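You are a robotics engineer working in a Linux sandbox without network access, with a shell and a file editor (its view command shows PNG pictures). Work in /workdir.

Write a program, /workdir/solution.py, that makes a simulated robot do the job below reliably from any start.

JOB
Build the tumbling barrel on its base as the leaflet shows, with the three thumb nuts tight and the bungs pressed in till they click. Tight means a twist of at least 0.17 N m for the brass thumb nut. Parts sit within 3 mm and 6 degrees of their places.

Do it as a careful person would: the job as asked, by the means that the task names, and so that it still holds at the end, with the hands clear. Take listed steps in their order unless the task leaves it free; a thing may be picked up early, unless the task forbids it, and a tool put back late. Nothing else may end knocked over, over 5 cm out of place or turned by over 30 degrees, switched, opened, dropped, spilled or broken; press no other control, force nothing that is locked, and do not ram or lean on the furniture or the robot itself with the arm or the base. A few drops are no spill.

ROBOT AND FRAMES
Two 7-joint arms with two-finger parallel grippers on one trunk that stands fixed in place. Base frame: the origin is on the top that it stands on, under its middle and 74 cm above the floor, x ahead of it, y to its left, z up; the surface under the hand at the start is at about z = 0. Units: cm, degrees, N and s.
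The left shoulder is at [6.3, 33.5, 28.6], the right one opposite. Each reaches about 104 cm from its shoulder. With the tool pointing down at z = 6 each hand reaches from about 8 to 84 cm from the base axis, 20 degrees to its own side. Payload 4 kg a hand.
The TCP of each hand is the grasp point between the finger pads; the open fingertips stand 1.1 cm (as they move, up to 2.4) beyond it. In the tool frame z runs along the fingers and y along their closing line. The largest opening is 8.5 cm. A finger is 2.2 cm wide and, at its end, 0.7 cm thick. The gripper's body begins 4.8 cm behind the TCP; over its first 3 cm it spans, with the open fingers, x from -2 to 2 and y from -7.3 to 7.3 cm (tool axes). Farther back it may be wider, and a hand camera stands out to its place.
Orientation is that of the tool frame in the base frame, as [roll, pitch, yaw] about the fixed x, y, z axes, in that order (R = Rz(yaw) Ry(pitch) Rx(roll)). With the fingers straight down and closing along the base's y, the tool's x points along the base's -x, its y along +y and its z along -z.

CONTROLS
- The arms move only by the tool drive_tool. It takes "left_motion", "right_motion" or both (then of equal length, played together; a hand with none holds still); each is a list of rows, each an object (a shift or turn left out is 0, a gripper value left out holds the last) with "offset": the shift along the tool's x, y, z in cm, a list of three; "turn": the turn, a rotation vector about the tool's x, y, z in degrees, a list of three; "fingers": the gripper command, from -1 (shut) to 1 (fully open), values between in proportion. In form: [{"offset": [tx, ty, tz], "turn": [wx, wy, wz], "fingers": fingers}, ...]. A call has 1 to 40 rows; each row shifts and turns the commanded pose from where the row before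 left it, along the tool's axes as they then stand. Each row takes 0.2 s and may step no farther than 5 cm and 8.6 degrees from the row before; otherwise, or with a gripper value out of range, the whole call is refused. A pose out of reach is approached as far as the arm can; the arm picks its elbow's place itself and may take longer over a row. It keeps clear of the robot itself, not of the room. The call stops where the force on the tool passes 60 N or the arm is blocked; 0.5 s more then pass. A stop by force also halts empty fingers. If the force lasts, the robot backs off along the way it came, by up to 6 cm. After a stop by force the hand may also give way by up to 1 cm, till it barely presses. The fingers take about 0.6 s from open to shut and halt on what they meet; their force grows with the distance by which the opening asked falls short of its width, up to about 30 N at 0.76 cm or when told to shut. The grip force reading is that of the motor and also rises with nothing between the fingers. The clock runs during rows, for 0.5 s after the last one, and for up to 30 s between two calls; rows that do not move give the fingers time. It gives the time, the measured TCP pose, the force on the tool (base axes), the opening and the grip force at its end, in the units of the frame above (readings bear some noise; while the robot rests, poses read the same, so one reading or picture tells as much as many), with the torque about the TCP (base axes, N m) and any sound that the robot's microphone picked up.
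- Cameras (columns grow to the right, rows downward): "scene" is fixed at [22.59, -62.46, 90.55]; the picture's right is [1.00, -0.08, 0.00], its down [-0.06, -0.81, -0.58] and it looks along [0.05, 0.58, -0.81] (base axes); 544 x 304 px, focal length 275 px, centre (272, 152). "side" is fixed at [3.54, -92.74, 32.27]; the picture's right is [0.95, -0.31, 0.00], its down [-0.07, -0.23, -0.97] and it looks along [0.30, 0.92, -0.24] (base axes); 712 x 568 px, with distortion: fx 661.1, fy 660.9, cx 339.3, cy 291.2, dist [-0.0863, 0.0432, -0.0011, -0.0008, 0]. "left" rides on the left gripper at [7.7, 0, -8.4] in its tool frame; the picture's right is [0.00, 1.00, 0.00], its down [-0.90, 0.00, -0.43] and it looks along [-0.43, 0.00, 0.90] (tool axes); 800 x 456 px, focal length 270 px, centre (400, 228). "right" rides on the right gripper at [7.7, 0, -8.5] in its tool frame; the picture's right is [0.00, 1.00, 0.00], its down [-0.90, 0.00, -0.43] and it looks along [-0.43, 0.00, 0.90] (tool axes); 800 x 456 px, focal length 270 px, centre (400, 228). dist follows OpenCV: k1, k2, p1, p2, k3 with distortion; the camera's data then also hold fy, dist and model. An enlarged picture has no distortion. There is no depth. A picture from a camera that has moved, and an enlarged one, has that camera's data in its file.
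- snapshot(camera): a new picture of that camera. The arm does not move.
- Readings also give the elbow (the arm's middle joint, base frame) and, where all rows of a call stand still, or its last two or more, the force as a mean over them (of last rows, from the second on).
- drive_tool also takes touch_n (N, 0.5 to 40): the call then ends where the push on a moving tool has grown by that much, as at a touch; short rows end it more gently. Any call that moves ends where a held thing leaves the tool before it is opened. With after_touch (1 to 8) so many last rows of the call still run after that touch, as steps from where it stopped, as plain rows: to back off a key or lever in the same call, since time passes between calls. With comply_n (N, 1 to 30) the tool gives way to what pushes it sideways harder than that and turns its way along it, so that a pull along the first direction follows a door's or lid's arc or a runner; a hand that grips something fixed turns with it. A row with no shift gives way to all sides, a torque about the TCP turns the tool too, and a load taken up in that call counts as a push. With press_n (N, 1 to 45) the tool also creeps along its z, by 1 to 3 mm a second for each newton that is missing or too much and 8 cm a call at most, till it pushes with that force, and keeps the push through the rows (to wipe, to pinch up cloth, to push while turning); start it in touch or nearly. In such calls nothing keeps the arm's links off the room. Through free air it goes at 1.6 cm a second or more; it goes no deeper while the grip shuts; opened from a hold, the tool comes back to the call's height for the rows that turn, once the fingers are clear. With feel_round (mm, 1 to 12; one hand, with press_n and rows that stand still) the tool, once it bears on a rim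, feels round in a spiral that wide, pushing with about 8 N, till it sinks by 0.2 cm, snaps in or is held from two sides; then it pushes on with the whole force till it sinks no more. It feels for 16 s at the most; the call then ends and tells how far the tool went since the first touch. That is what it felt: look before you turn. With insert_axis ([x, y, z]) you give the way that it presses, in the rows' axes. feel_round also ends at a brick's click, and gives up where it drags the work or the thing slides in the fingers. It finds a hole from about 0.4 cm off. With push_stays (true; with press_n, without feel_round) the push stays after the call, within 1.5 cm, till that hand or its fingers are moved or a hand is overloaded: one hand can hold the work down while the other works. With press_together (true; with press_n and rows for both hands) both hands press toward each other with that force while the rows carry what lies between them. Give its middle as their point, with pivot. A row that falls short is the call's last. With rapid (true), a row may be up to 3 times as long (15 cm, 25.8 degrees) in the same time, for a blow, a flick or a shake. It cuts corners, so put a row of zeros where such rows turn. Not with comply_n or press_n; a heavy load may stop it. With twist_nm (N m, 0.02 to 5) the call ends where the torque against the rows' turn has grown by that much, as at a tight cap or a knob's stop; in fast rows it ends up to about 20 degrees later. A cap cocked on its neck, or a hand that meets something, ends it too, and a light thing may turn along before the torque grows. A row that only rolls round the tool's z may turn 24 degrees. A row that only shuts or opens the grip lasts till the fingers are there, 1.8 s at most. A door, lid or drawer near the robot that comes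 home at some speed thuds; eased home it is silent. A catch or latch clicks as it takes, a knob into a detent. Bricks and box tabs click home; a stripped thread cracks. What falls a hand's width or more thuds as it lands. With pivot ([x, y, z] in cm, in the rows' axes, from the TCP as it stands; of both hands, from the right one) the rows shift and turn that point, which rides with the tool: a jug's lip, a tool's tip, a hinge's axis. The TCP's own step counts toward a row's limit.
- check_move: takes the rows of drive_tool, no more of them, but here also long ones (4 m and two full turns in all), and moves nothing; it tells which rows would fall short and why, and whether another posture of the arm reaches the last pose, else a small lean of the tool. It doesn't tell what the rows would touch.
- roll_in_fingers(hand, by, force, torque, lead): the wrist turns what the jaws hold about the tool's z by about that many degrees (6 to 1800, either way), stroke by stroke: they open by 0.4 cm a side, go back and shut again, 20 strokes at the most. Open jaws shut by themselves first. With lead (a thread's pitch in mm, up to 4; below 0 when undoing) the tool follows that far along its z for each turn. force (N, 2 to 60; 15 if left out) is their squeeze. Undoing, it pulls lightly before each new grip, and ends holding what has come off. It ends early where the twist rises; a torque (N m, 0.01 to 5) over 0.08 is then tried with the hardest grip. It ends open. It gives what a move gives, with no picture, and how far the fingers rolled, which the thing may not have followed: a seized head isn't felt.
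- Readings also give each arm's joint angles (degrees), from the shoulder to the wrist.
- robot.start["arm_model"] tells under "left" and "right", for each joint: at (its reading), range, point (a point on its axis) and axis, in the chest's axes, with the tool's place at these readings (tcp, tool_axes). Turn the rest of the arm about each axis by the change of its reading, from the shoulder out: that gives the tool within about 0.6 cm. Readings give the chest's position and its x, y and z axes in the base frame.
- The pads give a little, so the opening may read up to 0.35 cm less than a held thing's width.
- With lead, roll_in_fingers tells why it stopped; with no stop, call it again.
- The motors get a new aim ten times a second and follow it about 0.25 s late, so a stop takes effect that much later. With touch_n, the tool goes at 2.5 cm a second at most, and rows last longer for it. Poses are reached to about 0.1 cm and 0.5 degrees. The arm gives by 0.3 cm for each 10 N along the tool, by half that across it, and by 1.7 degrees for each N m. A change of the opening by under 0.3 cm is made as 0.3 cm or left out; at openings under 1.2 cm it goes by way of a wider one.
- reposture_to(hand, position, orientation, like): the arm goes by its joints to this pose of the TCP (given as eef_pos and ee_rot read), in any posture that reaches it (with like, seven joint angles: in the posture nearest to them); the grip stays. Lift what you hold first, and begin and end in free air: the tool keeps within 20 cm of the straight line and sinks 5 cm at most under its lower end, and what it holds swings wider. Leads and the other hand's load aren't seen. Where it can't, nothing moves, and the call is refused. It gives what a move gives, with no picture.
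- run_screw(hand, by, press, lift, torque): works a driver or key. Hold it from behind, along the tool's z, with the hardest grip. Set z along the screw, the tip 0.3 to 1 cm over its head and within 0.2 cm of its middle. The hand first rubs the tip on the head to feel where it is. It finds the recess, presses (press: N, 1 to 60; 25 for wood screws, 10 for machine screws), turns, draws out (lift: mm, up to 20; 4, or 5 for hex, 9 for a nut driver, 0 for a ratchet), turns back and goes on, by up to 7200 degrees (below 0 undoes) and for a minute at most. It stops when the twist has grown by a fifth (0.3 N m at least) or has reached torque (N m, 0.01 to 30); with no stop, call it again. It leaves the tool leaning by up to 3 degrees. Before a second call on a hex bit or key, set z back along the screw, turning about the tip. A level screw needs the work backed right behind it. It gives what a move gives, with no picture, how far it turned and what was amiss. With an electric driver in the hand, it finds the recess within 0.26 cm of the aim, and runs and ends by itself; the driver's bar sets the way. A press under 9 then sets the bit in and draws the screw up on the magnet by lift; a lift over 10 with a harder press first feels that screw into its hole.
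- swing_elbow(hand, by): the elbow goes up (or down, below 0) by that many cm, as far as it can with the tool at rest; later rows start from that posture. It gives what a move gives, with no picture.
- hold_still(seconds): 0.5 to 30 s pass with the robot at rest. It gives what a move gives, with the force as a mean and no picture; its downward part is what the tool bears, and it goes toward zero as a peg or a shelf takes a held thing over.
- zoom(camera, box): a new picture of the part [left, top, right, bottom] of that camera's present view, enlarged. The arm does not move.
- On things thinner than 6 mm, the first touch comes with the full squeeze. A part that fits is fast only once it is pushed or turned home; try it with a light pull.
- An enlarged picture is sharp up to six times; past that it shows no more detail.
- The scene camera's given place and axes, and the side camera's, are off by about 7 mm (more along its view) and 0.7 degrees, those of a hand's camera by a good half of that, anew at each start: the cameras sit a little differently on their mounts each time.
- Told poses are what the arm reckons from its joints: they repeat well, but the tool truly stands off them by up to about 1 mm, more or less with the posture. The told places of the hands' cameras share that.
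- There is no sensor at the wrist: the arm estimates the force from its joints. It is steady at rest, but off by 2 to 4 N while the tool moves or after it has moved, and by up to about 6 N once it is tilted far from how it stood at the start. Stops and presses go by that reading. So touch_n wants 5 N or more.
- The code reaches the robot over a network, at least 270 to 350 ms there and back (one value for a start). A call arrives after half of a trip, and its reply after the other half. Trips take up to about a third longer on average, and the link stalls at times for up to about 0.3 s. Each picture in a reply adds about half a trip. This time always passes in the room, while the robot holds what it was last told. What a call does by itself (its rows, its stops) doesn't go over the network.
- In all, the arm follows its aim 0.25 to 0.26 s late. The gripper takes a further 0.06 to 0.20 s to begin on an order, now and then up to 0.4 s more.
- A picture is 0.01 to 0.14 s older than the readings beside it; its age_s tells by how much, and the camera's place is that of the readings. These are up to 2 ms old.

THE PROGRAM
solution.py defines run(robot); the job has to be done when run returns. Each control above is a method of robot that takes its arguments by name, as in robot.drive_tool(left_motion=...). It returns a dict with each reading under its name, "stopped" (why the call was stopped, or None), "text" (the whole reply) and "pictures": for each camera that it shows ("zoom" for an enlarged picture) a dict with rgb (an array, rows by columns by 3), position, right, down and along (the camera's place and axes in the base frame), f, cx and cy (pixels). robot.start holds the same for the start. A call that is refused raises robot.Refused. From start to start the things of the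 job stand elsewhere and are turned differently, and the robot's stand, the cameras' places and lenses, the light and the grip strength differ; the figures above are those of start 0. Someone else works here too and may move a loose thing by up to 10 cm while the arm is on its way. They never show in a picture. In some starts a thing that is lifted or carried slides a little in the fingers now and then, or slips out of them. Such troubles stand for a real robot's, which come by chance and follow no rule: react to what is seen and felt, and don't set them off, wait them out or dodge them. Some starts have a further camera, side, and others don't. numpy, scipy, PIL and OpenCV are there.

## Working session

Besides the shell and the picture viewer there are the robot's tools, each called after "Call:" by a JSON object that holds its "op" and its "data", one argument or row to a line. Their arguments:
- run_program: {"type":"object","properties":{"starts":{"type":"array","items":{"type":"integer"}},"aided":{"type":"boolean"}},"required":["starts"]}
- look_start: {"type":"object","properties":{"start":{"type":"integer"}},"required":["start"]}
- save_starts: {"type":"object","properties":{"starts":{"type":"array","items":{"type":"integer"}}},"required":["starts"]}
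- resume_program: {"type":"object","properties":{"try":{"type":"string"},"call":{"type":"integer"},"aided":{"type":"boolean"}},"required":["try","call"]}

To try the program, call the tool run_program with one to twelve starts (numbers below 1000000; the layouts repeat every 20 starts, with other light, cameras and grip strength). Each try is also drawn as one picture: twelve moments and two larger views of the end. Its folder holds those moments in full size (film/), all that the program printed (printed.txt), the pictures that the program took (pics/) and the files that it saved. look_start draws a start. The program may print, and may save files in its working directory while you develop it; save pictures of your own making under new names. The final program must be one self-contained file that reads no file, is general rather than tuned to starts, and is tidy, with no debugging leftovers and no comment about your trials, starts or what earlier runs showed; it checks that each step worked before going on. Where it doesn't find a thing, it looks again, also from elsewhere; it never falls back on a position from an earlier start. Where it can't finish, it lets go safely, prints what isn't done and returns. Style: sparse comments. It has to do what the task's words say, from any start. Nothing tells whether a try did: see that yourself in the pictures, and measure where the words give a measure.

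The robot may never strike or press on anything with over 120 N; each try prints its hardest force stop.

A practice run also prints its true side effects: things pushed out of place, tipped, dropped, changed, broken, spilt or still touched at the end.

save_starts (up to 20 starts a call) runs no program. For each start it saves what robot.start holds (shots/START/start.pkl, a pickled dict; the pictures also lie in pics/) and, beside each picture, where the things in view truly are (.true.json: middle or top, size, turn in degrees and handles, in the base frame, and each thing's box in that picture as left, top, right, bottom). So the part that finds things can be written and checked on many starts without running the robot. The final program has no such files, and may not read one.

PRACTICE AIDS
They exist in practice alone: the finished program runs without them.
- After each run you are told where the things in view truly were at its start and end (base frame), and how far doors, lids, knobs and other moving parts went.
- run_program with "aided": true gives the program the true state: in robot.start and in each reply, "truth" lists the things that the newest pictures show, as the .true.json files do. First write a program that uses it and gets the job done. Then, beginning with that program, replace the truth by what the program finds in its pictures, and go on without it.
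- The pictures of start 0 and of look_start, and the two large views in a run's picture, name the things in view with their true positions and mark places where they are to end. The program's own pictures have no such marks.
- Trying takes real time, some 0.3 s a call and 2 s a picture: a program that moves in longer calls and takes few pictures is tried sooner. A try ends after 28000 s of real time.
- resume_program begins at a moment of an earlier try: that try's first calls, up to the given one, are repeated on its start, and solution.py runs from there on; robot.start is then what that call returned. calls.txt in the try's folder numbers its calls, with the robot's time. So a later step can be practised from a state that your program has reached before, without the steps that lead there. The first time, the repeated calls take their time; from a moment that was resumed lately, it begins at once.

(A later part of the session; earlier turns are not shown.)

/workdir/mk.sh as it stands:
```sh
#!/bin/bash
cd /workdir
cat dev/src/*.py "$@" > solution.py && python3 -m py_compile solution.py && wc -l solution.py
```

```bash
cd /workdir && grep -v '^  #' runs/mock_10/log.txt | cut -c1-220 | tail -40; echo ------; grep -v '^  #' runs/mock_3/log.txt | grep -E 'DROPPED|!!!|=====|search|restage' | cut -c1-200 | tail -70
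```

```text
    best [470] watch plate 0.81 [0.81 0.81 0.81] [36.47 -4.98 10.08] yaw 0.0 lean 0.0 moved [0. 0. 0.] ERR [0.04 0.1  0.04] tilt 0
  watch off [0.   0.   0.08] rot [-0.02 -0.01  0.02]
> check plate [ 0.  0. 10.] yaw 0.0 lean 0.0 cpu 153
    fit [474] check plate 0.79 [36.46 -5.   10.07] yaw 0.0 lean 0.1 moved [-0.01 -0.02  0.07] ERR [0.03 0.08 0.03] tilt 0
===== mount nut [ 0.   8.5 11.6] yaw 90.0 lean 0.0 cpu 154
> examine nut [ 56.58 -32.42   0.  ] yaw 0.0 lean 0.0 cpu 154
    best [478, 480] examine nut 0.90 [0.9  0.43 0.91 0.85 0.47 0.55 0.75 0.72] [ 56.47 -32.37   0.1 ] yaw 0.0 lean 0.0 moved [-0.02  0.02 -0.11] ERR [-0.03  0.03  0.1 ] tilt 0
  -> examine True cpu 159
> take nut [ 56.47 -32.37   0.1 ] yaw -18.4 lean 0.0 right [-0.    0.    2.93] yaw 15.0 lean 180.0  cpu 159
    fit [485] take nut 0.91 [ 56.5 -32.4   0.1] yaw -18.4 lean 0.0 moved [ 0.03 -0.04 -0.01] ERR [ 0.  -0.   0.1] tilt 0
    fit [487] take nut 0.91 [ 56.5  -32.4    0.08] yaw -18.3 lean 0.0 moved [-0.   -0.   -0.01] ERR [-0.   -0.    0.08] tilt 0
> insert [ 0.   8.5 11.6] yaw 90.0 lean 0.0 cpu 161
DROPPED nut [ 53.13 -22.62   0.75] [-0. -0. -1.]
!!! insert Setback it slipped out of the fingers
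> search nut [[ 54.81 -22.91   4.  ]] cpu 162
> examine nut [ 53.15 -22.53  -0.  ] yaw 0.0 lean 0.0 cpu 162
    best [496, 498] examine nut 0.61 [0.61 0.59 0.61 0.57 0.33 0.34 0.61 0.61] [ 53.13 -22.62  -0.38] yaw -0.0 lean 0.0 moved [-0.    0.   -0.25] ERR [ 0.    0.   -0.38] tilt 180
  -> examine True cpu 166
> take nut [ 53.13 -22.62  -0.38] yaw 23.4 lean 0.0 right [ 0.   -0.    2.93] yaw -135.0 lean 180.0  cpu 166
    fit [501] take nut 0.63 [ 53.13 -22.61  -0.39] yaw 23.4 lean 0.0 moved [ 0.    0.01 -0.  ] ERR [ 0.    0.01 -0.39] tilt 180
    fit [503] take nut 0.69 [ 53.14 -22.6   -0.39] yaw 23.5 lean 0.0 moved [ 0.    0.01 -0.01] ERR [ 0.01  0.02 -0.39] tilt 180
> insert [ 0.   8.5 11.6] yaw 90.0 lean 0.0 cpu 168
    best [507] watch nut 0.68 [0.68 0.68 0.69] [36.46  3.5  16.11] yaw -90.0 lean 0.0 moved [ 0.  0. -0.] ERR [ 0.02 -0.02 -0.39] tilt 180
    best [507] watch plate 0.82 [0.82 0.82] [36.46 -5.1  10.07] yaw -0.1 lean 0.1 moved [-0.  -0.1 -0. ] ERR [ 0.03 -0.02  0.03] tilt 0
    fit [507] watch rod 0.45 [36.56  3.43  0.  ] yaw -90.1 lean 0.0 moved [0.09 0.03 0.  ] 
  watch off [-0.02  0.1   4.51] rot [-0.02  0.03  0.16]
    best [509] watch nut 0.69 [0.69 0.69 0.69] [36.47  3.4  13.  ] yaw -90.1 lean 0.0 moved [-0. -0. -0.] ERR [ 0.01 -0.01 -0.39] tilt 180
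    best [509] watch plate 0.84 [0.84 0.84] [36.45 -5.11 10.07] yaw -0.2 lean 0.0 moved [-0.01 -0.01  0.  ] ERR [ 0.02 -0.03  0.03] tilt 0
    fit [509] watch rod 0.00 [36.48  3.39  0.  ] yaw -90.2 lean 0.0 moved [0. 0. 0.] 
  watch off [-0.    0.01  1.4 ] rot [0.03 0.02 0.08]
> screw_on [ 0.   8.5 11.6] yaw -90.0 lean 0.0  [36.48  3.39 11.6 ] yaw -90.2 lean 0.0 cpu 169
!!! screw_on Setback the nut does not get tight
!!! insert Setback the nut does not get tight
> examine nut [ 56.87 -40.12   0.  ] yaw 0.0 lean 0.0 cpu 169
    best [524, 526] examine nut 0.93 [0.93 0.42 0.93 0.93 0.93 0.93 0.93 0.93] [ 56.8  -40.1    0.09] yaw -0.0 lean 0.0 moved [-0.  -0.  -0.2] ERR [-0.    0.    0.09] tilt 0
  -> examine True cpu 172
> take nut [ 56.8  -40.1    0.09] yaw -160.3 lean 0.0 right [-0.   -0.    2.93] yaw 120.0 lean 180.0  cpu 172
    fit [529] take nut 0.93 [ 56.79 -40.1    0.08] yaw -160.3 lean 0.0 moved [-0.    0.   -0.01] ERR [-0.01  0.    0.08] tilt 0
    fit [531] take nut 0.93 [ 56.79 -40.09   0.07] yaw -160.3 lean 0.0 moved [-0.    0.   -0.01] ERR [-0.01  0.01  0.07] tilt 0
> insert [ 0.   8.5 11.6] yaw 90.0 lean 0.0 cpu 173
------
===== mount axle [0.  0.  0.8] yaw 0.0 lean 0.0 cpu 11
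===== mount vane [2.81 1.62 0.8 ] yaw 30.0 lean 0.0 cpu 16
===== mount vane [-2.81  1.62  0.8 ] yaw 150.0 lean 0.0 cpu 22
===== mount vane [-0.   -3.24  0.8 ] yaw -90.0 lean 0.0 cpu 28
===== mount stave [5.6 0.  0.8] yaw -90.0 lean 0.0 cpu 32
DROPPED stave [56.63 16.43  0.4 ] [ 1.   -0.03  0.  ]
!!! insert Setback it slipped out of the fingers
> search stave [[40.31 -2.61  4.  ]] cpu 33
    best [128, 130, 132, 134] search stave 0.29 [0.29 0.28 0.16 0.12 0.21 0.16 0.12 0.1 ] [30.15 -4.61 11.28] yaw 63.0 lean 178.7 moved [0.07 0.08 0.01] 
===== mount stave [2.8  4.85 0.8 ] yaw -30.0 lean 0.0 cpu 40
===== mount stave [-2.8   4.85  0.8 ] yaw 30.0 lean 0.0 cpu 45
===== mount stave [-5.6  0.   0.8] yaw 90.0 lean 0.0 cpu 50
===== mount stave [-2.8  -4.85  0.8 ] yaw 150.0 lean 0.0 cpu 55
===== mount stave [ 2.8  -4.85  0.8 ] yaw -150.0 lean 0.0 cpu 59
> search stave [[31.51 -9.99  4.06]] cpu 59
    best [236, 238, 240, 242] search stave 0.66 [0.38 0.21 0.2  0.37 0.66 0.28 0.33 0.12] [28.75 -5.13 10.97] yaw -150.2 lean 179.8 moved [-4.84  4.92  6.08] ERR [0.02 0.01 0.15] tilt 0
===== mount tube [0.  8.5 0.8] yaw 90.0 lean 0.0 cpu 69
DROPPED tube [46.87 18.44  0.7 ] [0.02 1.   0.  ]
!!! insert Setback it slipped out of the fingers
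> search tube [[38.21 14.14  4.  ]] cpu 70
    best [278, 280, 282, 284] search tube 0.89 [0.89 0.89 0.89 0.89 0.89 0.89 0.04 0.28] [46.97 23.47  0.68] yaw -1.2 lean 89.8 moved [ 0.23 10.   -0.04] ERR [-0.    0.03 -0.01] tilt 90
> restage tube [46.96 23.5   0.72] yaw -91.1 lean 89.4  cpu 75
  -> restage True cpu 79
===== mount tube [-7.36 -4.25  0.8 ] yaw -150.0 lean 0.0 cpu 82
===== mount tube [ 7.36 -4.25  0.8 ] yaw -30.0 lean 0.0 cpu 86
===== mount plate [ 0.  0. 10.] yaw 0.0 lean 0.0 cpu 91
DROPPED plate [ 19.39 -27.35   1.9 ] [0. 0. 1.]
!!! insert Setback it slipped out of the fingers
> search plate [[ 28.59 -21.5    4.  ]] cpu 97
!!! insert Setback there is no clear way
!!! insert Setback there is no clear way
!!! insert Setback there is no clear way
!!! insert Setback there is no clear way
!!! insert Setback there is no clear way
!!! insert Setback there is no clear way
!!! insert Setback there is no clear way
!!! insert Setback there is no clear way
!!! insert Setback there is no clear way
!!! insert Setback the arm was held up
!!! insert Setback the arm was held up
!!! insert Setback the arm was held up
!!! insert Setback the arm was held up
!!! insert Setback the arm was held up
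!!! insert Setback the arm was held up
!!! insert Setback the arm was held up
!!! insert Setback the arm was held up
!!! mount Trouble a plate could not be mounted
```

```bash
cd /workdir && cp -r dev/src bak/src2 && ./mk.sh dev/dbg.py
```

```text
1420 solution.py
```

```bash
cd /workdir && grep -v '^  #' runs/mock_3/log.txt | awk '/mount stave \[-2.8   4.85/,/mount tube \[0/' | grep -v watch | cut -c1-200 | head -70
```

```text
===== mount stave [-2.8   4.85  0.8 ] yaw 30.0 lean 0.0 cpu 45
> take stave [29.51  8.    0.64] yaw -90.0 lean 0.1 left [ 0.    0.   10.93] yaw 0.0 lean 180.0  cpu 45
    fit [176] take stave 0.97 [29.51  8.06  0.63] yaw -90.1 lean 0.1 moved [ 0.    0.05 -0.  ] ERR [0.01 0.07 0.03] tilt 0
    fit [178] take stave 0.95 [29.51  8.06  0.63] yaw -90.1 lean 0.2 moved [-0.    0.01 -0.  ] ERR [0.   0.08 0.03] tilt 0
> insert [-2.8   4.85  0.8 ] yaw 30.0 lean 0.0 cpu 46
> slide_in [-2.8   4.85  0.8 ] yaw 30.0 lean 0.0  [28.66 -5.17  0.8 ] yaw 29.8 lean 0.0 cpu 49
> check stave [-2.8   4.85  0.8 ] yaw 30.0 lean 0.0 cpu 49
    best [192] check base 0.77 [0.77 0.77] [ 31.45 -10.02   0.  ] yaw -0.2 lean 0.0 moved [0.01 0.01 0.  ] 
    fit [192] check stave 0.82 [28.64 -5.17  0.81] yaw 29.8 lean 0.1 moved [-0.02 -0.01  0.01] ERR [-0.07 -0.04 -0.01] tilt 0
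===== mount stave [-5.6  0.   0.8] yaw 90.0 lean 0.0 cpu 50
> take stave [25.51  8.    0.63] yaw -90.0 lean 0.1 left [-0.   -0.   10.93] yaw 180.0 lean 180.0  cpu 50
    fit [196] take stave 0.88 [25.51  7.93  0.63] yaw -90.0 lean 0.0 moved [ 0.   -0.07 -0.  ] ERR [ 0.01 -0.07  0.03] tilt 0
    fit [198] take stave 0.88 [25.51  7.92  0.62] yaw -90.1 lean 0.1 moved [ 0.   -0.01 -0.  ] ERR [ 0.01 -0.08  0.02] tilt 0
> insert [-5.6  0.   0.8] yaw 90.0 lean 0.0 cpu 51
> slide_in [-5.6  0.   0.8] yaw 90.0 lean 0.0  [25.91 -9.95  0.8 ] yaw 90.1 lean 0.0 cpu 54
> check stave [-5.6  0.   0.8] yaw 90.0 lean 0.0 cpu 54
    best [212] check base 0.82 [0.82 0.82] [31.51 -9.95  0.  ] yaw 0.1 lean 0.0 moved [-0.   -0.02  0.  ] 
    fit [212] check stave 0.91 [25.91 -9.93  0.81] yaw 90.0 lean 0.1 moved [-0.    0.04  0.01] ERR [ 0.    0.08 -0.  ] tilt 0
===== mount stave [-2.8  -4.85  0.8 ] yaw 150.0 lean 0.0 cpu 55
> take stave [21.51  8.    0.63] yaw -90.0 lean 0.1 left [ 0.    0.   10.93] yaw 0.0 lean 180.0  cpu 55
    fit [216] take stave 0.97 [21.51  8.06  0.63] yaw -90.1 lean 0.1 moved [ 0.    0.06 -0.  ] ERR [0.01 0.07 0.03] tilt 0
    fit [218] take stave 0.95 [21.5   8.07  0.62] yaw -90.1 lean 0.2 moved [-0.01  0.01 -0.  ] ERR [0.   0.08 0.02] tilt 0
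> insert [-2.8  -4.85  0.8 ] yaw 150.0 lean 0.0 cpu 55
> slide_in [-2.8  -4.85  0.8 ] yaw 150.0 lean 0.0  [ 28.75 -14.88   0.8 ] yaw 149.9 lean 0.0 cpu 58
> check stave [-2.8  -4.85  0.8 ] yaw 150.0 lean 0.0 cpu 59
    best [232] check base 0.69 [0.69 0.7 ] [ 31.55 -10.03   0.01] yaw -0.2 lean 0.0 moved [-0.01  0.02  0.01] 
    fit [232] check stave 0.78 [ 28.77 -14.93   0.81] yaw 149.7 lean 0.1 moved [ 0.03 -0.06  0.01] ERR [ 0.06 -0.05 -0.01] tilt 0
===== mount stave [ 2.8  -4.85  0.8 ] yaw -150.0 lean 0.0 cpu 59
> search stave [[31.51 -9.99  4.06]] cpu 59
    best [236, 238, 240, 242] search stave 0.66 [0.38 0.21 0.2  0.37 0.66 0.28 0.33 0.12] [28.75 -5.13 10.97] yaw -150.2 lean 179.8 moved [-4.84  4.92  6.08] ERR [0.02 0.01 0.15] tilt 0
> examine stave [28.75 -5.13 10.97] yaw -150.2 lean 179.8 cpu 64
    best [244, 246] examine stave 0.82 [0.82 0.67] [28.74 -5.1  10.95] yaw -150.2 lean 179.3 moved [-0.01  0.03 -0.02] ERR [-0.02 -0.01  0.13] tilt 0
  -> examine True cpu 64
> take stave [28.65 -5.18  0.95] yaw 29.8 lean 0.7 left [ 0.    0.   10.93] yaw 0.0 lean 180.0  cpu 65
    fit [249] take stave 0.81 [28.7  -5.17  0.95] yaw 29.9 lean 0.7 moved [0.05 0.01 0.01] ERR [ 0.03 -0.    0.13] tilt 0
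    fit [251] take stave 0.80 [28.71 -5.16  0.95] yaw 29.7 lean 0.7 moved [ 0.01  0.01 -0.  ] ERR [0.04 0.01 0.13] tilt 0
> insert [ 2.8  -4.85  0.8 ] yaw -150.0 lean 0.0 cpu 65
> slide_in [ 2.8  -4.85  0.8 ] yaw -150.0 lean 0.0  [ 34.35 -14.82   0.8 ] yaw -150.1 lean 0.0 cpu 68
> check stave [ 2.8  -4.85  0.8 ] yaw -150.0 lean 0.0 cpu 68
    best [265] check base 0.82 [0.82 0.84] [31.56 -9.99  0.  ] yaw -0.3 lean 0.0 moved [-0.02 -0.02  0.  ] 
    fit [265] check stave 0.93 [ 34.37 -14.85   0.81] yaw -150.2 lean 0.2 moved [0.04 0.01 0.01] ERR [ 0.07  0.02 -0.01] tilt 0
===== mount tube [0.  8.5 0.8] yaw 90.0 lean 0.0 cpu 69
```

Call:
{"op": "run_program", "data": {
  "starts": [57,58,59,60,62,63,67,68],
  "aided": true
}}

```text
start 57: the program ran to its end; ended at 1521 s after 514 calls; force stops 0; side effects: none; picture: runs/024_start57/film.png
truly, at the start (base frame, cm): wooden stave middle [26.5, 8.0, 5.6], turned -90.0 degrees; wooden stave middle [30.5, 8.0, 5.6], turned -90.0 degrees; wooden stave middle [34.5, 8.0, 5.6], turned -90.0 degrees; wooden stave middle [38.5, 8.0, 5.6], turned -90.0 degrees; wooden stave middle [42.5, 8.0, 5.6], turned -90.0 degrees; wooden stave middle [46.5, 8.0, 5.6], turned -90.0 degrees; blue vane middle [26.5, 17.5, 5.5], turned -90.0 degrees; blue vane middle [31.0, 17.5, 5.5], turned -90.0 degrees; blue vane middle [35.5, 17.5, 5.5], turned -90.0 degrees; six-sided axle middle [44.0, 17.5, 7.6], turned -90.0 degrees; spacer tube middle [29.5, 24.4, 5.6], turned -90.0 degrees; spacer tube middle [36.5, 24.4, 5.6], turned -90.0 degrees; spacer tube middle [43.5, 24.4, 5.6], turned -90.0 degrees; green end plate middle [27.1, -42.3, 1.9], turned 64.0 degrees; brass thumb nut middle [49.3, -43.6, 1.2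], turned 89.0 degrees; orange bung middle [55.0, -40.2, 1.2], turned 0.0 degrees
truly, at the end (base frame, cm): wooden stave middle [39.4, -14.8, 5.8], turned -150.0 degrees; wooden stave middle [33.8, -14.9, 5.8], turned 150.0 degrees; wooden stave middle [30.9, -9.9, 5.8], turned 90.0 degrees; wooden stave middle [33.8, -5.1, 5.8], turned 30.0 degrees; wooden stave middle [39.3, -5.2, 5.8], turned -30.0 degrees; wooden stave middle [42.1, -10.0, 5.8], turned -90.0 degrees; blue vane middle [36.5, -13.2, 5.7], turned -90.0 degrees; blue vane middle [33.7, -8.4, 5.7], turned -30.0 degrees; blue vane middle [39.3, -8.4, 5.7], turned 30.0 degrees; six-sided axle middle [36.5, -10.0, 7.8], turned -120.0 degrees; spacer tube middle [43.9, -14.2, 5.8], turned -29.0 degrees; spacer tube middle [29.1, -14.3, 5.8], turned 60.0 degrees; spacer tube middle [36.5, -1.5, 5.8], turned 120.0 degrees; green end plate middle [36.5, -9.9, 11.9], turned 30.0 degrees; brass thumb nut middle [43.9, -14.2, 12.4], turned 133.0 degrees; orange bung middle [36.5, -6.3, 12.1], turned 118.0 degrees
The barrel is built.

start 58: the program ran to its end; ended at 514 s after 241 calls; force stops 0; side effects: barrel vane is still touched; picture: runs/024_start58/film.png
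truly, at the start (base frame, cm): wooden stave middle [21.5, -7.0, 5.6], turned -90.0 degrees; wooden stave middle [25.5, -7.0, 5.6], turned -90.0 degrees; wooden stave middle [29.5, -7.0, 5.6], turned -90.0 degrees; wooden stave middle [33.5, -7.0, 5.6], turned -90.0 degrees; wooden stave middle [37.5, -7.0, 5.6], turned -90.0 degrees; wooden stave middle [41.5, -7.0, 5.6], turned -90.0 degrees; blue vane middle [21.5, 2.5, 5.5], turned -90.0 degrees; blue vane middle [26.0, 2.5, 5.5], turned -90.0 degrees; blue vane middle [30.5, 2.5, 5.5], turned -90.0 degrees; six-sided axle middle [39.0, 2.5, 7.6], turned -90.0 degrees; spacer tube middle [24.5, 9.4, 5.6], turned -90.0 degrees; spacer tube middle [31.5, 9.4, 5.6], turned -90.0 degrees; spacer tube middle [38.5, 9.4, 5.6], turned -90.0 degrees; green end plate middle [14.6, -51.5, 1.9], turned -176.0 degrees; brass thumb nut middle [12.2, -27.9, 0.8], turned 161.0 degrees; orange bung middle [51.0, -57.4, 1.2], turned -148.0 degrees
truly, at the end (base frame, cm): wooden stave middle [21.5, -7.0, 5.6], turned -90.0 degrees; wooden stave middle [25.5, -7.0, 5.6], turned -90.0 degrees; wooden stave middle [29.5, -7.0, 5.6], turned -90.0 degrees; wooden stave middle [33.5, -7.0, 5.6], turned -90.0 degrees; wooden stave middle [37.5, -7.0, 5.6], turned -90.0 degrees; wooden stave middle [41.5, -7.0, 5.6], turned -90.0 degrees; blue vane middle [21.5, 2.5, 5.5], turned -90.0 degrees; blue vane middle [33.0, 71.4, 32.3], turned -35.0 degrees; blue vane middle [34.2, -23.3, 5.7], turned -149.0 degrees; six-sided axle middle [31.4, -24.9, 7.8], turned -119.0 degrees; spacer tube middle [24.5, 9.4, 5.6], turned -90.0 degrees; spacer tube middle [31.5, 9.4, 5.6], turned -90.0 degrees; spacer tube middle [38.5, 9.4, 5.6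], turned -90.0 degrees; green end plate middle [14.6, -51.5, 1.9], turned -176.0 degrees; brass thumb nut middle [12.2, -27.9, 0.8], turned 161.0 degrees; orange bung middle [51.0, -57.4, 1.2], turned -148.0 degrees
vane: the vane does not sit in its place
vane: the vane does not sit in its place
vane: the arm was held up
vane: there is no clear way
vane: there is no clear way
vane: there is no clear way
vane: there is no clear way
vane: there is no clear way
vane: there is no clear way
vane: there is no clear way
vane: there is no clear way
vane: there is no clear way
vane: there is no clear way
vane: there is no clear way
vane: there is no clear way
vane: there is no clear way
vane: there is no clear way
vane: there is no clear way
vane: there is no clear way
vane: there is no clear way
Not done: a vane could not be mounted.

start 59: the program ran to its end; ended at 1927 s after 648 calls; force stops 0; side effects: none; picture: runs/024_start59/film.png
truly, at the start (base frame, cm): wooden stave middle [26.5, 8.0, 5.6], turned -90.0 degrees; wooden stave middle [30.5, 8.0, 5.6], turned -90.0 degrees; wooden stave middle [34.5, 8.0, 5.6], turned -90.0 degrees; wooden stave middle [38.5, 8.0, 5.6], turned -90.0 degrees; wooden stave middle [42.5, 8.0, 5.6], turned -90.0 degrees; wooden stave middle [46.5, 8.0, 5.6], turned -90.0 degrees; blue vane middle [26.5, 17.5, 5.5], turned -90.0 degrees; blue vane middle [31.0, 17.5, 5.5], turned -90.0 degrees; blue vane middle [35.5, 17.5, 5.5], turned -90.0 degrees; six-sided axle middle [44.0, 17.5, 7.6], turned -90.0 degrees; spacer tube middle [29.5, 24.4, 5.6], turned -90.0 degrees; spacer tube middle [36.5, 24.4, 5.6], turned -90.0 degrees; spacer tube middle [43.5, 24.4, 5.6], turned -90.0 degrees; green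 end plate middle [23.6, -34.9, 1.9], turned 166.0 degrees; brass thumb nut middle [29.3, -54.6, 0.8], turned 31.0 degrees; orange bung middle [63.9, -41.6, 1.2], turned 124.0 degrees
truly, at the end (base frame, cm): wooden stave middle [39.4, -14.7, 5.8], turned -150.0 degrees; wooden stave middle [33.7, -14.7, 5.8], turned 150.0 degrees; wooden stave middle [31.0, -9.8, 5.8], turned 90.0 degrees; wooden stave middle [33.9, -5.0, 5.8], turned 30.0 degrees; wooden stave middle [39.5, -5.1, 5.8], turned -30.0 degrees; wooden stave middle [42.2, -9.8, 5.8], turned -91.0 degrees; blue vane middle [36.6, -13.1, 5.7], turned -90.0 degrees; blue vane middle [33.8, -8.3, 5.7], turned -30.0 degrees; blue vane middle [39.4, -8.3, 5.7], turned 30.0 degrees; six-sided axle middle [36.6, -9.9, 7.8], turned -180.0 degrees; spacer tube middle [44.0, -14.1, 5.8], turned -30.0 degrees; spacer tube middle [29.2, -14.1, 5.8], turned 135.0 degrees; spacer tube middle [36.6, -1.4, 5.8], turned -164.0 degrees; green end plate middle [36.6, -9.8, 11.9], turned 150.0 degrees; brass thumb nut middle [29.2, -14.1, 12.4], turned -71.0 degrees; orange bung middle [36.6, -6.2, 12.1], turned 139.0 degrees
vane: the vane does not go in
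plate: the plate has moved
nut: the nut does not get tight
The barrel is built.

start 60: the program ran to its end; ended at 816 s after 374 calls; force stops 0; side effects: none; picture: runs/024_start60/film.png
truly, at the start (base frame, cm): wooden stave middle [21.5, 18.0, 5.6], turned -90.0 degrees; wooden stave middle [25.5, 18.0, 5.6], turned -90.0 degrees; wooden stave middle [29.5, 18.0, 5.6], turned -90.0 degrees; wooden stave middle [33.5, 18.0, 5.6], turned -90.0 degrees; wooden stave middle [37.5, 18.0, 5.6], turned -90.0 degrees; wooden stave middle [41.5, 18.0, 5.6], turned -90.0 degrees; blue vane middle [21.5, 27.5, 5.5], turned -90.0 degrees; blue vane middle [26.0, 27.5, 5.5], turned -90.0 degrees; blue vane middle [30.5, 27.5, 5.5], turned -90.0 degrees; six-sided axle middle [39.0, 27.5, 7.6], turned -90.0 degrees; spacer tube middle [24.5, 34.4, 5.6], turned -90.0 degrees; spacer tube middle [31.5, 34.4, 5.6], turned -90.0 degrees; spacer tube middle [38.5, 34.4, 5.6], turned -90.0 degrees; green end plate middle [23.4, -25.3, 1.9], turned -86.0 degrees; brass thumb nut middle [54.3, -25.1, 0.8], turned 86.0 degrees; orange bung middle [43.5, -43.7, 1.2], turned 137.0 degrees
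truly, at the end (base frame, cm): wooden stave middle [21.5, 18.0, 5.6], turned -90.0 degrees; wooden stave middle [25.5, 18.0, 5.6], turned -90.0 degrees; wooden stave middle [29.5, 18.0, 5.6], turned -90.0 degrees; wooden stave middle [33.1, 18.0, 5.6], turned -90.0 degrees; wooden stave middle [42.6, 16.0, 2.6], turned -86.0 degrees; wooden stave middle [37.1, 0.1, 5.8], turned -90.0 degrees; blue vane middle [31.5, -3.2, 5.7], turned -90.0 degrees; blue vane middle [28.7, 1.6, 5.7], turned 150.0 degrees; blue vane middle [34.3, 1.6, 5.7], turned 30.0 degrees; six-sided axle middle [31.5, 0.0, 7.8], turned -180.0 degrees; spacer tube middle [24.5, 34.4, 5.6], turned -90.0 degrees; spacer tube middle [31.5, 34.4, 5.6], turned -90.0 degrees; spacer tube middle [38.5, 34.4, 5.6], turned -90.0 degrees; green end plate middle [23.4, -25.3, 1.9], turned -86.0 degrees; brass thumb nut middle [54.3, -25.1, 0.8], turned 86.0 degrees; orange bung middle [43.5, -43.7, 1.2], turned 137.0 degrees
stave: it slipped out of the fingers
stave: the grip failed
stave: the grip failed
stave: the grip failed
stave: the grip failed
stave: the stave has moved
stave: the stave has moved
stave: the stave has moved
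stave: the stave has moved
stave: the stave has moved
stave: the stave has moved
stave: the stave has moved
stave: the stave has moved
stave: the stave has moved
stave: the stave has moved
stave: the stave has moved
stave: the stave has moved
stave: the fingers met something
stave: the stave has moved
Not done: a stave could not be mounted.

start 62: the program ran to its end; ended at 1511 s after 1133 calls; force stops 0; side effects: barrel vane is still touched; picture: runs/024_start62/film.png
truly, at the start (base frame, cm): wooden stave middle [21.5, -47.0, 5.6], turned -90.0 degrees; wooden stave middle [25.5, -47.0, 5.6], turned -90.0 degrees; wooden stave middle [29.5, -47.0, 5.6], turned -90.0 degrees; wooden stave middle [33.5, -47.0, 5.6], turned -90.0 degrees; wooden stave middle [37.5, -47.0, 5.6], turned -90.0 degrees; wooden stave middle [41.5, -47.0, 5.6], turned -90.0 degrees; blue vane middle [21.5, -37.5, 5.5], turned -90.0 degrees; blue vane middle [26.0, -37.5, 5.5], turned -90.0 degrees; blue vane middle [30.5, -37.5, 5.5], turned -90.0 degrees; six-sided axle middle [39.0, -37.5, 7.6], turned -90.0 degrees; spacer tube middle [24.5, -30.6, 5.6], turned -90.0 degrees; spacer tube middle [31.5, -30.6, 5.6], turned -90.0 degrees; spacer tube middle [38.5, -30.6, 5.6], turned -90.0 degrees; green end plate middle [10.8, -92.5, 1.9], turned -129.0 degrees; brass thumb nut middle [29.5, -89.3, 0.8], turned -61.0 degrees; orange bung middle [45.8, -92.9, 1.2], turned -83.0 degrees
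truly, at the end (base frame, cm): wooden stave middle [21.5, -47.0, 5.6], turned -90.0 degrees; wooden stave middle [25.5, -47.0, 5.6], turned -90.0 degrees; wooden stave middle [29.5, -47.0, 5.6], turned -90.0 degrees; wooden stave middle [33.5, -47.0, 5.6], turned -90.0 degrees; wooden stave middle [37.5, -47.0, 5.6], turned -90.0 degrees; wooden stave middle [41.5, -47.0, 5.6], turned -90.0 degrees; blue vane middle [21.5, -37.5, 5.5], turned -90.0 degrees; blue vane middle [33.0, -71.6, 32.4], turned -145.0 degrees; blue vane middle [34.6, -63.0, 5.7], turned 28.0 degrees; six-sided axle middle [31.8, -64.5, 7.8], turned 176.0 degrees; spacer tube middle [24.5, -30.6, 5.6], turned -90.0 degrees; spacer tube middle [31.5, -30.6, 5.6], turned -90.0 degrees; spacer tube middle [38.5, -30.6, 5.6], turned -90.0 degrees; green end plate middle [10.8, -92.5, 1.9], turned -129.0 degrees; brass thumb nut middle [29.5, -89.3, 0.8], turned -61.0 degrees; orange bung middle [45.8, -92.9, 1.2], turned -83.0 degrees
vane: there is no clear way
vane: there is no clear way
vane: there is no clear way
vane: there is no clear way
vane: the vane does not go in
vane: the vane does not go in
vane: the vane does not go in
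vane: the vane does not go in
vane: the vane does not go in
vane: the vane does not go in
vane: the vane does not go in
vane: the vane does not go in
vane: the vane does not go in
vane: there is no clear way
vane: the vane does not go in
vane: the vane does not go in
vane: the vane does not go in
vane: the vane does not go in
vane: the vane does not go in
Not done: a vane could not be mounted.

start 63: the program ran to its end; ended at 1238 s after 537 calls; force stops 0; side effects: none; picture: runs/024_start63/film.png
truly, at the start (base frame, cm): wooden stave middle [21.5, 8.0, 5.6], turned -90.0 degrees; wooden stave middle [25.5, 8.0, 5.6], turned -90.0 degrees; wooden stave middle [29.5, 8.0, 5.6], turned -90.0 degrees; wooden stave middle [33.5, 8.0, 5.6], turned -90.0 degrees; wooden stave middle [37.5, 8.0, 5.6], turned -90.0 degrees; wooden stave middle [41.5, 8.0, 5.6], turned -90.0 degrees; blue vane middle [21.5, 17.5, 5.5], turned -90.0 degrees; blue vane middle [26.0, 17.5, 5.5], turned -90.0 degrees; blue vane middle [30.5, 17.5, 5.5], turned -90.0 degrees; six-sided axle middle [39.0, 17.5, 7.6], turned -90.0 degrees; spacer tube middle [24.5, 24.4, 5.6], turned -90.0 degrees; spacer tube middle [31.5, 24.4, 5.6], turned -90.0 degrees; spacer tube middle [38.5, 24.4, 5.6], turned -90.0 degrees; green end plate middle [22.9, -33.0, 1.9], turned -98.0 degrees; brass thumb nut middle [39.6, -32.8, 0.9], turned -135.0 degrees; orange bung middle [44.7, -13.0, 1.2], turned -123.0 degrees
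truly, at the end (base frame, cm): wooden stave middle [34.3, -14.8, 5.8], turned -150.0 degrees; wooden stave middle [28.7, -14.9, 5.8], turned 150.0 degrees; wooden stave middle [25.9, -10.0, 5.8], turned 90.0 degrees; wooden stave middle [28.7, -5.2, 5.8], turned 30.0 degrees; wooden stave middle [34.3, -5.2, 5.8], turned -30.0 degrees; wooden stave middle [37.1, -10.0, 5.8], turned -90.0 degrees; blue vane middle [28.7, -8.4, 5.7], turned -30.0 degrees; blue vane middle [34.3, -8.4, 5.7], turned 30.0 degrees; six-sided axle middle [31.5, -10.0, 7.8], turned -180.0 degrees; spacer tube middle [38.8, -14.2, 5.8], turned -90.0 degrees; spacer tube middle [24.1, -14.3, 5.8], turned 180.0 degrees; spacer tube middle [31.5, -1.6, 5.8], turned -165.0 degrees; green end plate middle [31.4, -9.9, 12.1], turned -90.0 degrees; brass thumb nut middle [39.6, -32.8, 0.9], turned -135.0 degrees; orange bung middle [44.7, -13.0, 1.2], turned -123.0 degrees; brass thumb nut middle [55.1, -41.3, 0.8], turned -40.0 degrees
plate: the plate does not sit in its place
Not done: no plate is to be found.

start 67: the program ran to its end; ended at 1150 s after 482 calls; force stops 0; side effects: none; picture: runs/024_start67/film.png
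truly, at the start (base frame, cm): wooden stave middle [26.5, -2.0, 5.6], turned -90.0 degrees; wooden stave middle [30.5, -2.0, 5.6], turned -90.0 degrees; wooden stave middle [34.5, -2.0, 5.6], turned -90.0 degrees; wooden stave middle [38.5, -2.0, 5.6], turned -90.0 degrees; wooden stave middle [42.5, -2.0, 5.6], turned -90.0 degrees; wooden stave middle [46.5, -2.0, 5.6], turned -90.0 degrees; blue vane middle [26.5, 7.5, 5.5], turned -90.0 degrees; blue vane middle [31.0, 7.5, 5.5], turned -90.0 degrees; blue vane middle [35.5, 7.5, 5.5], turned -90.0 degrees; six-sided axle middle [44.0, 7.5, 7.6], turned -90.0 degrees; spacer tube middle [29.5, 14.4, 5.6], turned -90.0 degrees; spacer tube middle [36.5, 14.4, 5.6], turned -90.0 degrees; spacer tube middle [43.5, 14.4, 5.6], turned -90.0 degrees; green end plate middle [25.6, -44.6, 1.9], turned -10.0 degrees; brass thumb nut middle [53.2, -53.4, 0.8], turned -54.0 degrees; orange bung middle [49.3, -31.0, 1.4], turned 0.0 degrees
truly, at the end (base frame, cm): wooden stave middle [39.3, -24.8, 5.8], turned -150.0 degrees; wooden stave middle [33.7, -24.8, 5.8], turned 150.0 degrees; wooden stave middle [30.9, -20.0, 5.8], turned 90.0 degrees; wooden stave middle [33.7, -15.1, 5.8], turned 30.0 degrees; wooden stave middle [39.3, -15.2, 5.8], turned -30.0 degrees; wooden stave middle [42.1, -20.0, 5.8], turned -90.0 degrees; blue vane middle [36.5, -23.2, 5.7], turned -90.0 degrees; blue vane middle [33.7, -18.4, 5.7], turned -30.0 degrees; blue vane middle [39.3, -18.4, 5.7], turned 30.0 degrees; six-sided axle middle [36.5, -20.0, 7.8], turned 180.0 degrees; spacer tube middle [43.9, -24.2, 5.8], turned -180.0 degrees; spacer tube middle [29.2, -24.2, 5.8], turned -121.0 degrees; spacer tube middle [36.5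, -11.5, 5.8], turned -15.0 degrees; green end plate middle [36.4, -19.9, 12.1], turned 30.0 degrees; brass thumb nut middle [53.2, -53.4, 0.8], turned -54.0 degrees; orange bung middle [49.3, -31.0, 1.4], turned 0.0 degrees
plate: the plate does not sit in its place
Not done: no plate is to be found.

start 68: the program ran to its end; ended at 1614 s after 523 calls; force stops 0; side effects: none; picture: runs/024_start68/film.png
truly, at the start (base frame, cm): wooden stave middle [21.5, 8.0, 5.6], turned -90.0 degrees; wooden stave middle [25.5, 8.0, 5.6], turned -90.0 degrees; wooden stave middle [29.5, 8.0, 5.6], turned -90.0 degrees; wooden stave middle [33.5, 8.0, 5.6], turned -90.0 degrees; wooden stave middle [37.5, 8.0, 5.6], turned -90.0 degrees; wooden stave middle [41.5, 8.0, 5.6], turned -90.0 degrees; blue vane middle [21.5, 17.5, 5.5], turned -90.0 degrees; blue vane middle [26.0, 17.5, 5.5], turned -90.0 degrees; blue vane middle [30.5, 17.5, 5.5], turned -90.0 degrees; six-sided axle middle [39.0, 17.5, 7.6], turned -90.0 degrees; spacer tube middle [24.5, 24.4, 5.6], turned -90.0 degrees; spacer tube middle [31.5, 24.4, 5.6], turned -90.0 degrees; spacer tube middle [38.5, 24.4, 5.6], turned -90.0 degrees; green end plate middle [26.8, -33.1, 1.9], turned 97.0 degrees; brass thumb nut middle [51.1, -35.2, 0.8], turned 47.0 degrees; orange bung middle [47.6, -55.5, 1.2], turned -34.0 degrees
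truly, at the end (base frame, cm): wooden stave middle [34.3, -14.7, 5.8], turned -151.0 degrees; wooden stave middle [28.6, -14.6, 5.8], turned 149.0 degrees; wooden stave middle [25.9, -9.7, 5.8], turned 89.0 degrees; wooden stave middle [28.7, -5.0, 5.8], turned 29.0 degrees; wooden stave middle [34.3, -5.0, 5.8], turned -31.0 degrees; blue vane middle [31.5, -13.0, 5.7], turned -91.0 degrees; blue vane middle [28.8, -8.2, 5.7], turned -31.0 degrees; blue vane middle [34.3, -8.3, 5.7], turned -151.0 degrees; six-sided axle middle [31.5, -9.8, 7.8], turned 180.0 degrees; spacer tube middle [38.8, -14.2, 5.8], turned -91.0 degrees; spacer tube middle [24.1, -14.0, 5.8], turned 120.0 degrees; spacer tube middle [31.7, -1.3, 5.8], turned -165.0 degrees; green end plate middle [31.5, -9.8, 11.9], turned 29.0 degrees; brass thumb nut middle [31.7, -1.3, 12.4], turned -87.0 degrees; orange bung middle [31.6, -6.2, 12.1], turned 98.0 degrees; brass thumb nut middle [38.8, -14.2, 12.4], turned 86.0 degrees
The barrel is built.
```

```bash
cd /workdir && ls runs | tail -12; grep -v '^  #' runs/024_start58/log.txt | cut -c1-230 | sed -n '1,400p' | awk '/mount vane/,0' | head -120
```

```text
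024_start68
mock_1
mock_10
mock_11
mock_13
mock_14
mock_16
mock_2
mock_3
mock_5
mock_7
mock_9
===== mount vane [2.81 1.62 0.8 ] yaw 30.0 lean 0.0 cpu 12
> take vane [30.45  2.37  0.6 ] yaw 90.2 lean 0.1 left [-0.   -0.    8.43] yaw 180.0 lean 180.0  cpu 12
    fit [64] take vane 0.75 [30.35  2.38  0.6 ] yaw 90.2 lean 0.2 moved [-0.1   0.01 -0.  ] ERR [-0.17 -0.12  0.  ] tilt 0
    fit [66] take vane 0.74 [30.28  2.48  0.59] yaw 90.2 lean 0.3 moved [-0.07  0.1  -0.01] ERR [-0.24 -0.01 -0.01] tilt 0
    fit [68] take vane 0.79 [30.29  2.45  0.59] yaw 90.1 lean 0.5 moved [ 0.   -0.03 -0.01] ERR [-0.25 -0.03 -0.02] tilt 0
> insert [2.81 1.62 0.8 ] yaw 30.0 lean 0.0 cpu 12
    best [73] watch vane 0.65 [0.44 0.51 0.65] [ 35.11 -22.82  18.27] yaw 30.0 lean 2.2 moved [ 0.08  0.22 -0.64] ERR [ 0.29  0.26 -0.74] tilt 0
    best [73] watch base 0.71 [0.71 0.72] [ 31.5  -25.21  -0.01] yaw 0.5 lean 0.0 moved [ 0.1  -0.11 -0.01] 
  watch off [ 0.82  0.75 17.47] rot [-0.93  2.   -0.49]
    best [75] watch vane 0.58 [0.46 0.58 0.49] [ 34.98 -23.17   3.22] yaw 30.5 lean 1.1 moved [ 0.03  0.07 -2.16] ERR [ 0.19  0.28 -2.88] tilt 2
    best [75] watch base 0.73 [0.73 0.73] [ 31.38 -25.09   0.01] yaw 0.3 lean 0.0 moved [-0.12  0.13  0.01] 
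  watch off [0.8  0.28 2.42] rot [ 0.58 -0.97  0.2 ]
    best [77] watch vane 0.00 [0. 0. 0.] [ 34.21 -23.51   2.81] yaw 30.5 lean 0.2 moved [0. 0. 0.] ERR [ 0.11  0.21 -2.89] tilt 1
    best [77] watch base 0.71 [0.71 0.71] [ 31.39 -25.07   0.02] yaw 0.3 lean 0.0 moved [0.01 0.02 0.02] 
  watch off [ 0.02 -0.08  2.01] rot [-0.19  0.05  0.19]
> slide_in [2.81 1.62 0.8 ] yaw 30.0 lean 0.0  [ 34.19 -23.43   0.8 ] yaw 30.3 lean 0.0 cpu 15
    best [79] watch vane 0.00 [0. 0. 0.] [ 34.13 -23.48   0.58] yaw 30.5 lean 0.2 moved [0. 0. 0.] ERR [ 0.13  0.23 -2.92] tilt 1
    best [79] watch base 0.77 [0.77 0.77] [ 31.38 -25.07   0.01] yaw 0.2 lean 0.0 moved [-0.01  0.    0.01] 
  watch off [-0.05 -0.05 -0.22] rot [-0.18  0.07  0.3 ]
> check vane [2.81 1.62 0.8 ] yaw 30.0 lean 0.0 cpu 15
    best [83] check base 0.71 [0.71 0.71] [ 31.42 -25.09   0.  ] yaw 0.3 lean 0.0 moved [ 0.04 -0.02  0.  ] 
    fit [83] check vane 0.15 [ 34.2  -23.65   0.8 ] yaw 30.1 lean 0.9 moved [-0.02 -0.19 -0.  ] 
> examine vane [ 34.2  -23.65   0.8 ] yaw 30.1 lean 0.9 cpu 15
    best [89, 91] examine vane 0.48 [0.48 0.43] [ 34.57 -23.71   0.4 ] yaw 31.2 lean 1.3 moved [ 0.37 -0.06 -0.39] 
    best [89, 91, 93] examine vane 0.38 [0.38 0.37] [ 34.31 -23.9    1.24] yaw 25.8 lean 1.6 moved [ 0.11 -0.25  0.44] 
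    best [89, 91, 93, 95] examine vane 0.39 [0.39 0.35] [ 34.72 -23.53   1.28] yaw 34.4 lean 3.6 moved [0.52 0.12 0.48] 
  -> examine False cpu 17
!!! check Setback the vane does not sit in its place
!!! insert Setback the vane does not sit in its place
> search vane [[ 34.18 -23.72   4.  ]] cpu 17
    best [99, 101, 103, 105] search vane 0.59 [0.59 0.58 0.59 0.23 0.3  0.21 0.28 0.24] [ 32.64 -21.28   3.13] yaw 129.6 lean 106.2 moved [-7.43 -5.77  2.71] ERR [-0.04 -0.1  -0.14] tilt 107
> examine vane [ 32.64 -21.28   3.13] yaw 129.6 lean 106.2 cpu 21
    best [107, 109] examine vane 0.59 [0.59 0.61] [ 32.69 -21.35   3.25] yaw 129.7 lean 106.6 moved [ 0.06 -0.07  0.12] ERR [-0.   -0.16 -0.05] tilt 107
  -> examine True cpu 22
> restage vane [ 40.1  -15.58   0.45] yaw -50.3 lean 73.4  cpu 22
> take vane [ 40.1  -15.58   0.45] yaw -50.3 lean 73.4 left [0.09 1.79 2.48] yaw 90.0 lean 135.0   cpu 24
    fit [112] take vane 0.57 [ 40.19 -15.67   0.45] yaw -49.9 lean 73.4 moved [ 0.09 -0.09  0.  ] ERR [ 0.11 -0.28 -0.05] tilt 107
    fit [114] take vane 0.64 [ 40.24 -15.6    0.45] yaw -50.1 lean 73.4 moved [0.05 0.06 0.  ] ERR [ 0.15 -0.21 -0.04] tilt 107
    fit [116] take vane 0.66 [ 40.26 -15.64   0.46] yaw -49.8 lean 73.4 moved [ 0.01 -0.04  0.  ] ERR [ 0.18 -0.27 -0.04] tilt 107
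> set_down [  7.52 -15.22  -0.09] yaw -119.8 lean 0.1 cpu 25
    best [120] set_down vane 0.41 [0.41 0.   0.39] [  7.44 -15.16  16.1 ] yaw -120.1 lean 0.3 moved [-0.03  0.01  0.05] ERR [-0.08 -0.07 -0.1 ] tilt 177
    best [122] set_down vane 0.44 [0.44 0.45 0.42] [  7.47 -15.19   0.79] yaw -119.6 lean 0.3 moved [-0.03 -0.03  0.01] ERR [-0.16 -0.1  -0.01] tilt 177
  -> restage True cpu 27
> examine vane [  7.51 -15.24   0.02] yaw -119.7 lean 0.4 cpu 27
    best [128, 130] examine vane 0.55 [0.55 0.55] [  7.44 -15.47   0.15] yaw -118.9 lean 1.0 moved [-0.08 -0.24  0.12] ERR [-0.05 -0.05  0.14] tilt 180
  -> examine True cpu 27
> take vane [  7.44 -15.47   0.15] yaw -118.9 lean 1.0 left [0.   0.   8.43] yaw 0.0 lean 180.0  cpu 27
    fit [133] take vane 0.76 [  7.33 -15.48   0.14] yaw -118.9 lean 0.9 moved [-0.1  -0.01 -0.01] ERR [-0.14 -0.08  0.14] tilt 180
    fit [135] take vane 0.83 [  7.29 -15.41   0.13] yaw -118.7 lean 0.9 moved [-0.05  0.07 -0.01] ERR [-0.19 -0.01  0.12] tilt 180
> insert [2.81 1.62 0.8 ] yaw 30.0 lean 0.0 cpu 28
    best [139] watch vane 0.75 [0.36 0.41 0.75] [ 34.79 -23.28  18.44] yaw 29.7 lean 0.8 moved [-0.01 -0.18 -0.19] ERR [ 0.02 -0.3  -0.07] tilt 180
    best [139] watch base 0.66 [0.66 0.67] [ 31.42 -24.99  -0.01] yaw 0.6 lean 0.0 moved [ 0.    0.1  -0.01] 
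  watch off [ 0.58  0.06 17.64] rot [ 0.19 -0.82 -0.94]
    best [141] watch vane 0.61 [0.61 0.55 0.7 ] [ 34.92 -22.84   5.23] yaw 31.1 lean 0.2 moved [ 0.01 -0.03  0.01] ERR [ 0.02 -0.26 -0.07] tilt 180
    best [141] watch base 0.61 [0.61 0.61] [ 31.5  -25.04   0.01] yaw 0.9 lean 0.0 moved [ 0.08 -0.05  0.01] 
  watch off [0.64 0.54 4.43] rot [ 0.21 -0.06  0.16]
    best [143] watch vane 0.60 [0.6  0.53 0.64] [ 34.32 -23.32   2.76] yaw 30.6 lean 0.2 moved [0.01 0.02 0.02] ERR [ 0.01 -0.24 -0.04] tilt 180
    best [143] watch base 0.59 [0.59 0.59] [ 31.55 -25.09   0.  ] yaw 1.0 lean 0.0 moved [ 0.05 -0.05  0.  ] 
  watch off [-0.01  0.1   1.96] rot [ 0.18 -0.11 -0.36]
> slide_in [2.81 1.62 0.8 ] yaw 30.0 lean 0.0  [ 34.33 -23.42   0.8 ] yaw 31.0 lean 0.0 cpu 30
    best [145] watch vane 0.59 [0.59 0.53 0.69] [ 34.32 -23.5    0.77] yaw 31.1 lean 0.2 moved [ 0.02 -0.01 -0.  ] ERR [ 0.04 -0.3  -0.03] tilt 179
    best [145] watch base 0.63 [0.63 0.63] [ 31.57 -25.1    0.  ] yaw 0.9 lean 0.0 moved [ 0.02 -0.01  0.  ] 
  watch off [-0.03 -0.07 -0.03] rot [-0.04  0.21  0.18]
> check vane [2.81 1.62 0.8 ] yaw 30.0 lean 0.0 cpu 31
    best [149] check base 0.62 [0.62 0.62] [ 31.53 -25.04   0.01] yaw 0.9 lean 0.0 moved [-0.04  0.06  0.01] 
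    fit [149] check vane 0.81 [ 34.34 -23.37   0.8 ] yaw 31.3 lean 0.6 moved [ 0.04  0.01 -0.  ] ERR [ 0.15 -0.12 -0.  ] tilt 180
===== mount vane [-2.81  1.62  0.8 ] yaw 150.0 lean 0.0 cpu 31
> take vane [25.95  2.35  0.6 ] yaw 90.2 lean 0.1 left [-0.   -0.    8.43] yaw 180.0 lean 180.0  cpu 31
    fit [155] take vane 0.74 [25.84  2.38  0.6 ] yaw 90.5 lean 0.3 moved [-0.11  0.03  0.  ] ERR [-0.18 -0.12 -0.  ] tilt 0
    fit [157] take vane 0.79 [25.8   2.48  0.59] yaw 90.3 lean 0.4 moved [-0.04  0.09 -0.01] ERR [-0.23 -0.01 -0.01] tilt 0
> insert [-2.81  1.62  0.8 ] yaw 150.0 lean 0.0 cpu 32
    best [161] watch vane 0.60 [0.47 0.33 0.6 ] [ 27.71 -23.08  18.13] yaw 150.9 lean 1.0 moved [-0.31 -0.01 -0.92] ERR [-0.31 -0.1  -0.97] tilt 0
    best [161] watch base 0.72 [0.72 0.72] [ 31.5  -24.97  -0.01] yaw 1.2 lean 0.0 moved [-0.03  0.07 -0.01] 
  watch off [-0.95  0.33 17.33] rot [ 0.27  0.97 -0.3 ]
    best [163] watch vane 0.71 [0.54 0.71 0.52] [ 27.99 -23.01   2.77] yaw 150.8 lean 0.4 moved [ 0.02  0.01 -2.32] ERR [-0.27 -0.12 -3.33] tilt 1
    best [163] watch base 0.71 [0.71 0.71] [ 31.4  -25.05   0.  ] yaw 1.1 lean 0.0 moved [-0.1  -0.09  0.  ] 
  watch off [-0.57  0.48  1.97] rot [ 0.08  0.39 -0.25]
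    best [165] watch vane 0.65 [0.65 0.   0.64] [ 28.53 -23.3    2.86] yaw 151.3 lean 0.5 moved [-0.08  0.05  0.06] ERR [-0.26 -0.03 -3.24] tilt 2
    best [165] watch base 0.68 [0.68 0.68] [ 31.4  -25.04   0.01] yaw 1.0 lean 0.0 moved [0.   0.01 0.01] 
  watch off [-0.04  0.17  2.06] rot [0.43 0.13 0.33]
> slide_in [-2.81  1.62  0.8 ] yaw 150.0 lean 0.0  [ 28.57 -23.47   0.8 ] yaw 151.0 lean 0.0 cpu 33
    best [167] watch vane 0.00 [0. 0. 0.] [ 28.5  -23.57   0.63] yaw 150.8 lean 0.3 moved [0. 0. 0.] ERR [-0.28 -0.04 -3.27] tilt 2
    best [167] watch base 0.75 [0.75 0.75] [ 31.39 -25.06   0.01] yaw 1.0 lean 0.0 moved [-0.01 -0.02  0.01] 
  watch off [-0.05 -0.08 -0.17] rot [-0.27  0.19 -0.18]
> check vane [-2.81  1.62  0.8 ] yaw 150.0 lean 0.0 cpu 34
    best [171] check base 0.64 [0.64 0.64] [ 31.4  -25.03   0.01] yaw 0.9 lean 0.0 moved [0.01 0.03 0.01] 
    fit [171] check vane 0.37 [ 28.63 -23.67   0.79] yaw 150.9 lean 1.7 moved [ 0.06 -0.21 -0.01] 
> examine vane [ 28.63 -23.67   0.79] yaw 150.9 lean 1.7 cpu 34
    best [175, 177] examine vane 0.48 [0.44 0.48] [ 29.98 -23.81   0.88] yaw 146.1 lean 5.1 moved [ 1.35 -0.14  0.09] ERR [-3.83 -0.3   0.06] tilt 180
    best [175, 177, 179] examine vane 0.44 [0.44 0.39] [ 28.87 -23.6    1.14] yaw 144.1 lean 1.1 moved [0.24 0.07 0.35] 
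    best [175, 177, 179, 181] examine vane 0.36 [0.36 0.39] [ 28.83 -23.44   0.82] yaw 152.6 lean 2.6 moved [0.2  0.23 0.02] 
  -> examine False cpu 36
!!! check Setback the vane does not sit in its place
!!! insert Setback the vane does not sit in its place
> search vane [[ 28.64 -23.81   4.  ]] cpu 36
    best [185, 188, 190, 192] search vane 0.61 [0.61 0.6  0.44 0.36 0.34 0.34 0.   0.  ] [ 18.77 -21.65   0.45] yaw 60.2 lean 75.0 moved [-0.02  0.04  0.1 ] ERR [-0.12 -0.07 -0.08] tilt 105
> examine vane [ 18.77 -21.65   0.45] yaw 60.2 lean 75.0 cpu 42
    best [194, 196] examine vane 0.61 [0.61 0.59] [ 18.76 -21.62   0.56] yaw 60.1 lean 74.1 moved [-0.01  0.04  0.11] ERR [-0.17 -0.05  0.1 ] tilt 105
  -> examine True cpu 43
> restage vane [ 18.76 -21.62   0.56] yaw 60.1 lean 74.1  cpu 43
> take vane [ 18.76 -21.62   0.56] yaw 60.1 lean 74.1 left [0.15 2.12 1.22] yaw 90.0 lean 75.0   cpu 45
    fit [199] take vane 0.92 [ 18.71 -21.72   0.56] yaw 60.4 lean 74.1 moved [-0.05 -0.1   0.  ] ERR [-0.21 -0.13  0.1 ] tilt 105
    fit [201] take vane 0.89 [ 18.67 -21.75   0.56] yaw 60.4 lean 74.2 moved [-0.04 -0.03 -0.  ] ERR [-0.24 -0.16  0.1 ] tilt 105
> set_down [7.44 0.77 9.76] yaw -59.8 lean 179.9 cpu 45
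!!! set_down Setback the arm was held up
!!! restage Setback the arm was held up
> insert [-2.81  1.62  0.8 ] yaw 150.0 lean 0.0 cpu 46
!!! insert Setback there is no clear way
> insert [-2.81  1.62  0.8 ] yaw 150.0 lean 0.0 cpu 47
!!! insert Setback there is no clear way
> insert [-2.81  1.62  0.8 ] yaw 150.0 lean 0.0 cpu 49
!!! insert Setback there is no clear way
> insert [-2.81  1.62  0.8 ] yaw 150.0 lean 0.0 cpu 50
!!! insert Setback there is no clear way
> insert [-2.81  1.62  0.8 ] yaw 150.0 lean 0.0 cpu 51
!!! insert Setback there is no clear way
> insert [-2.81  1.62  0.8 ] yaw 150.0 lean 0.0 cpu 52
!!! insert Setback there is no clear way
> insert [-2.81  1.62  0.8 ] yaw 150.0 lean 0.0 cpu 54
!!! insert Setback there is no clear way
```

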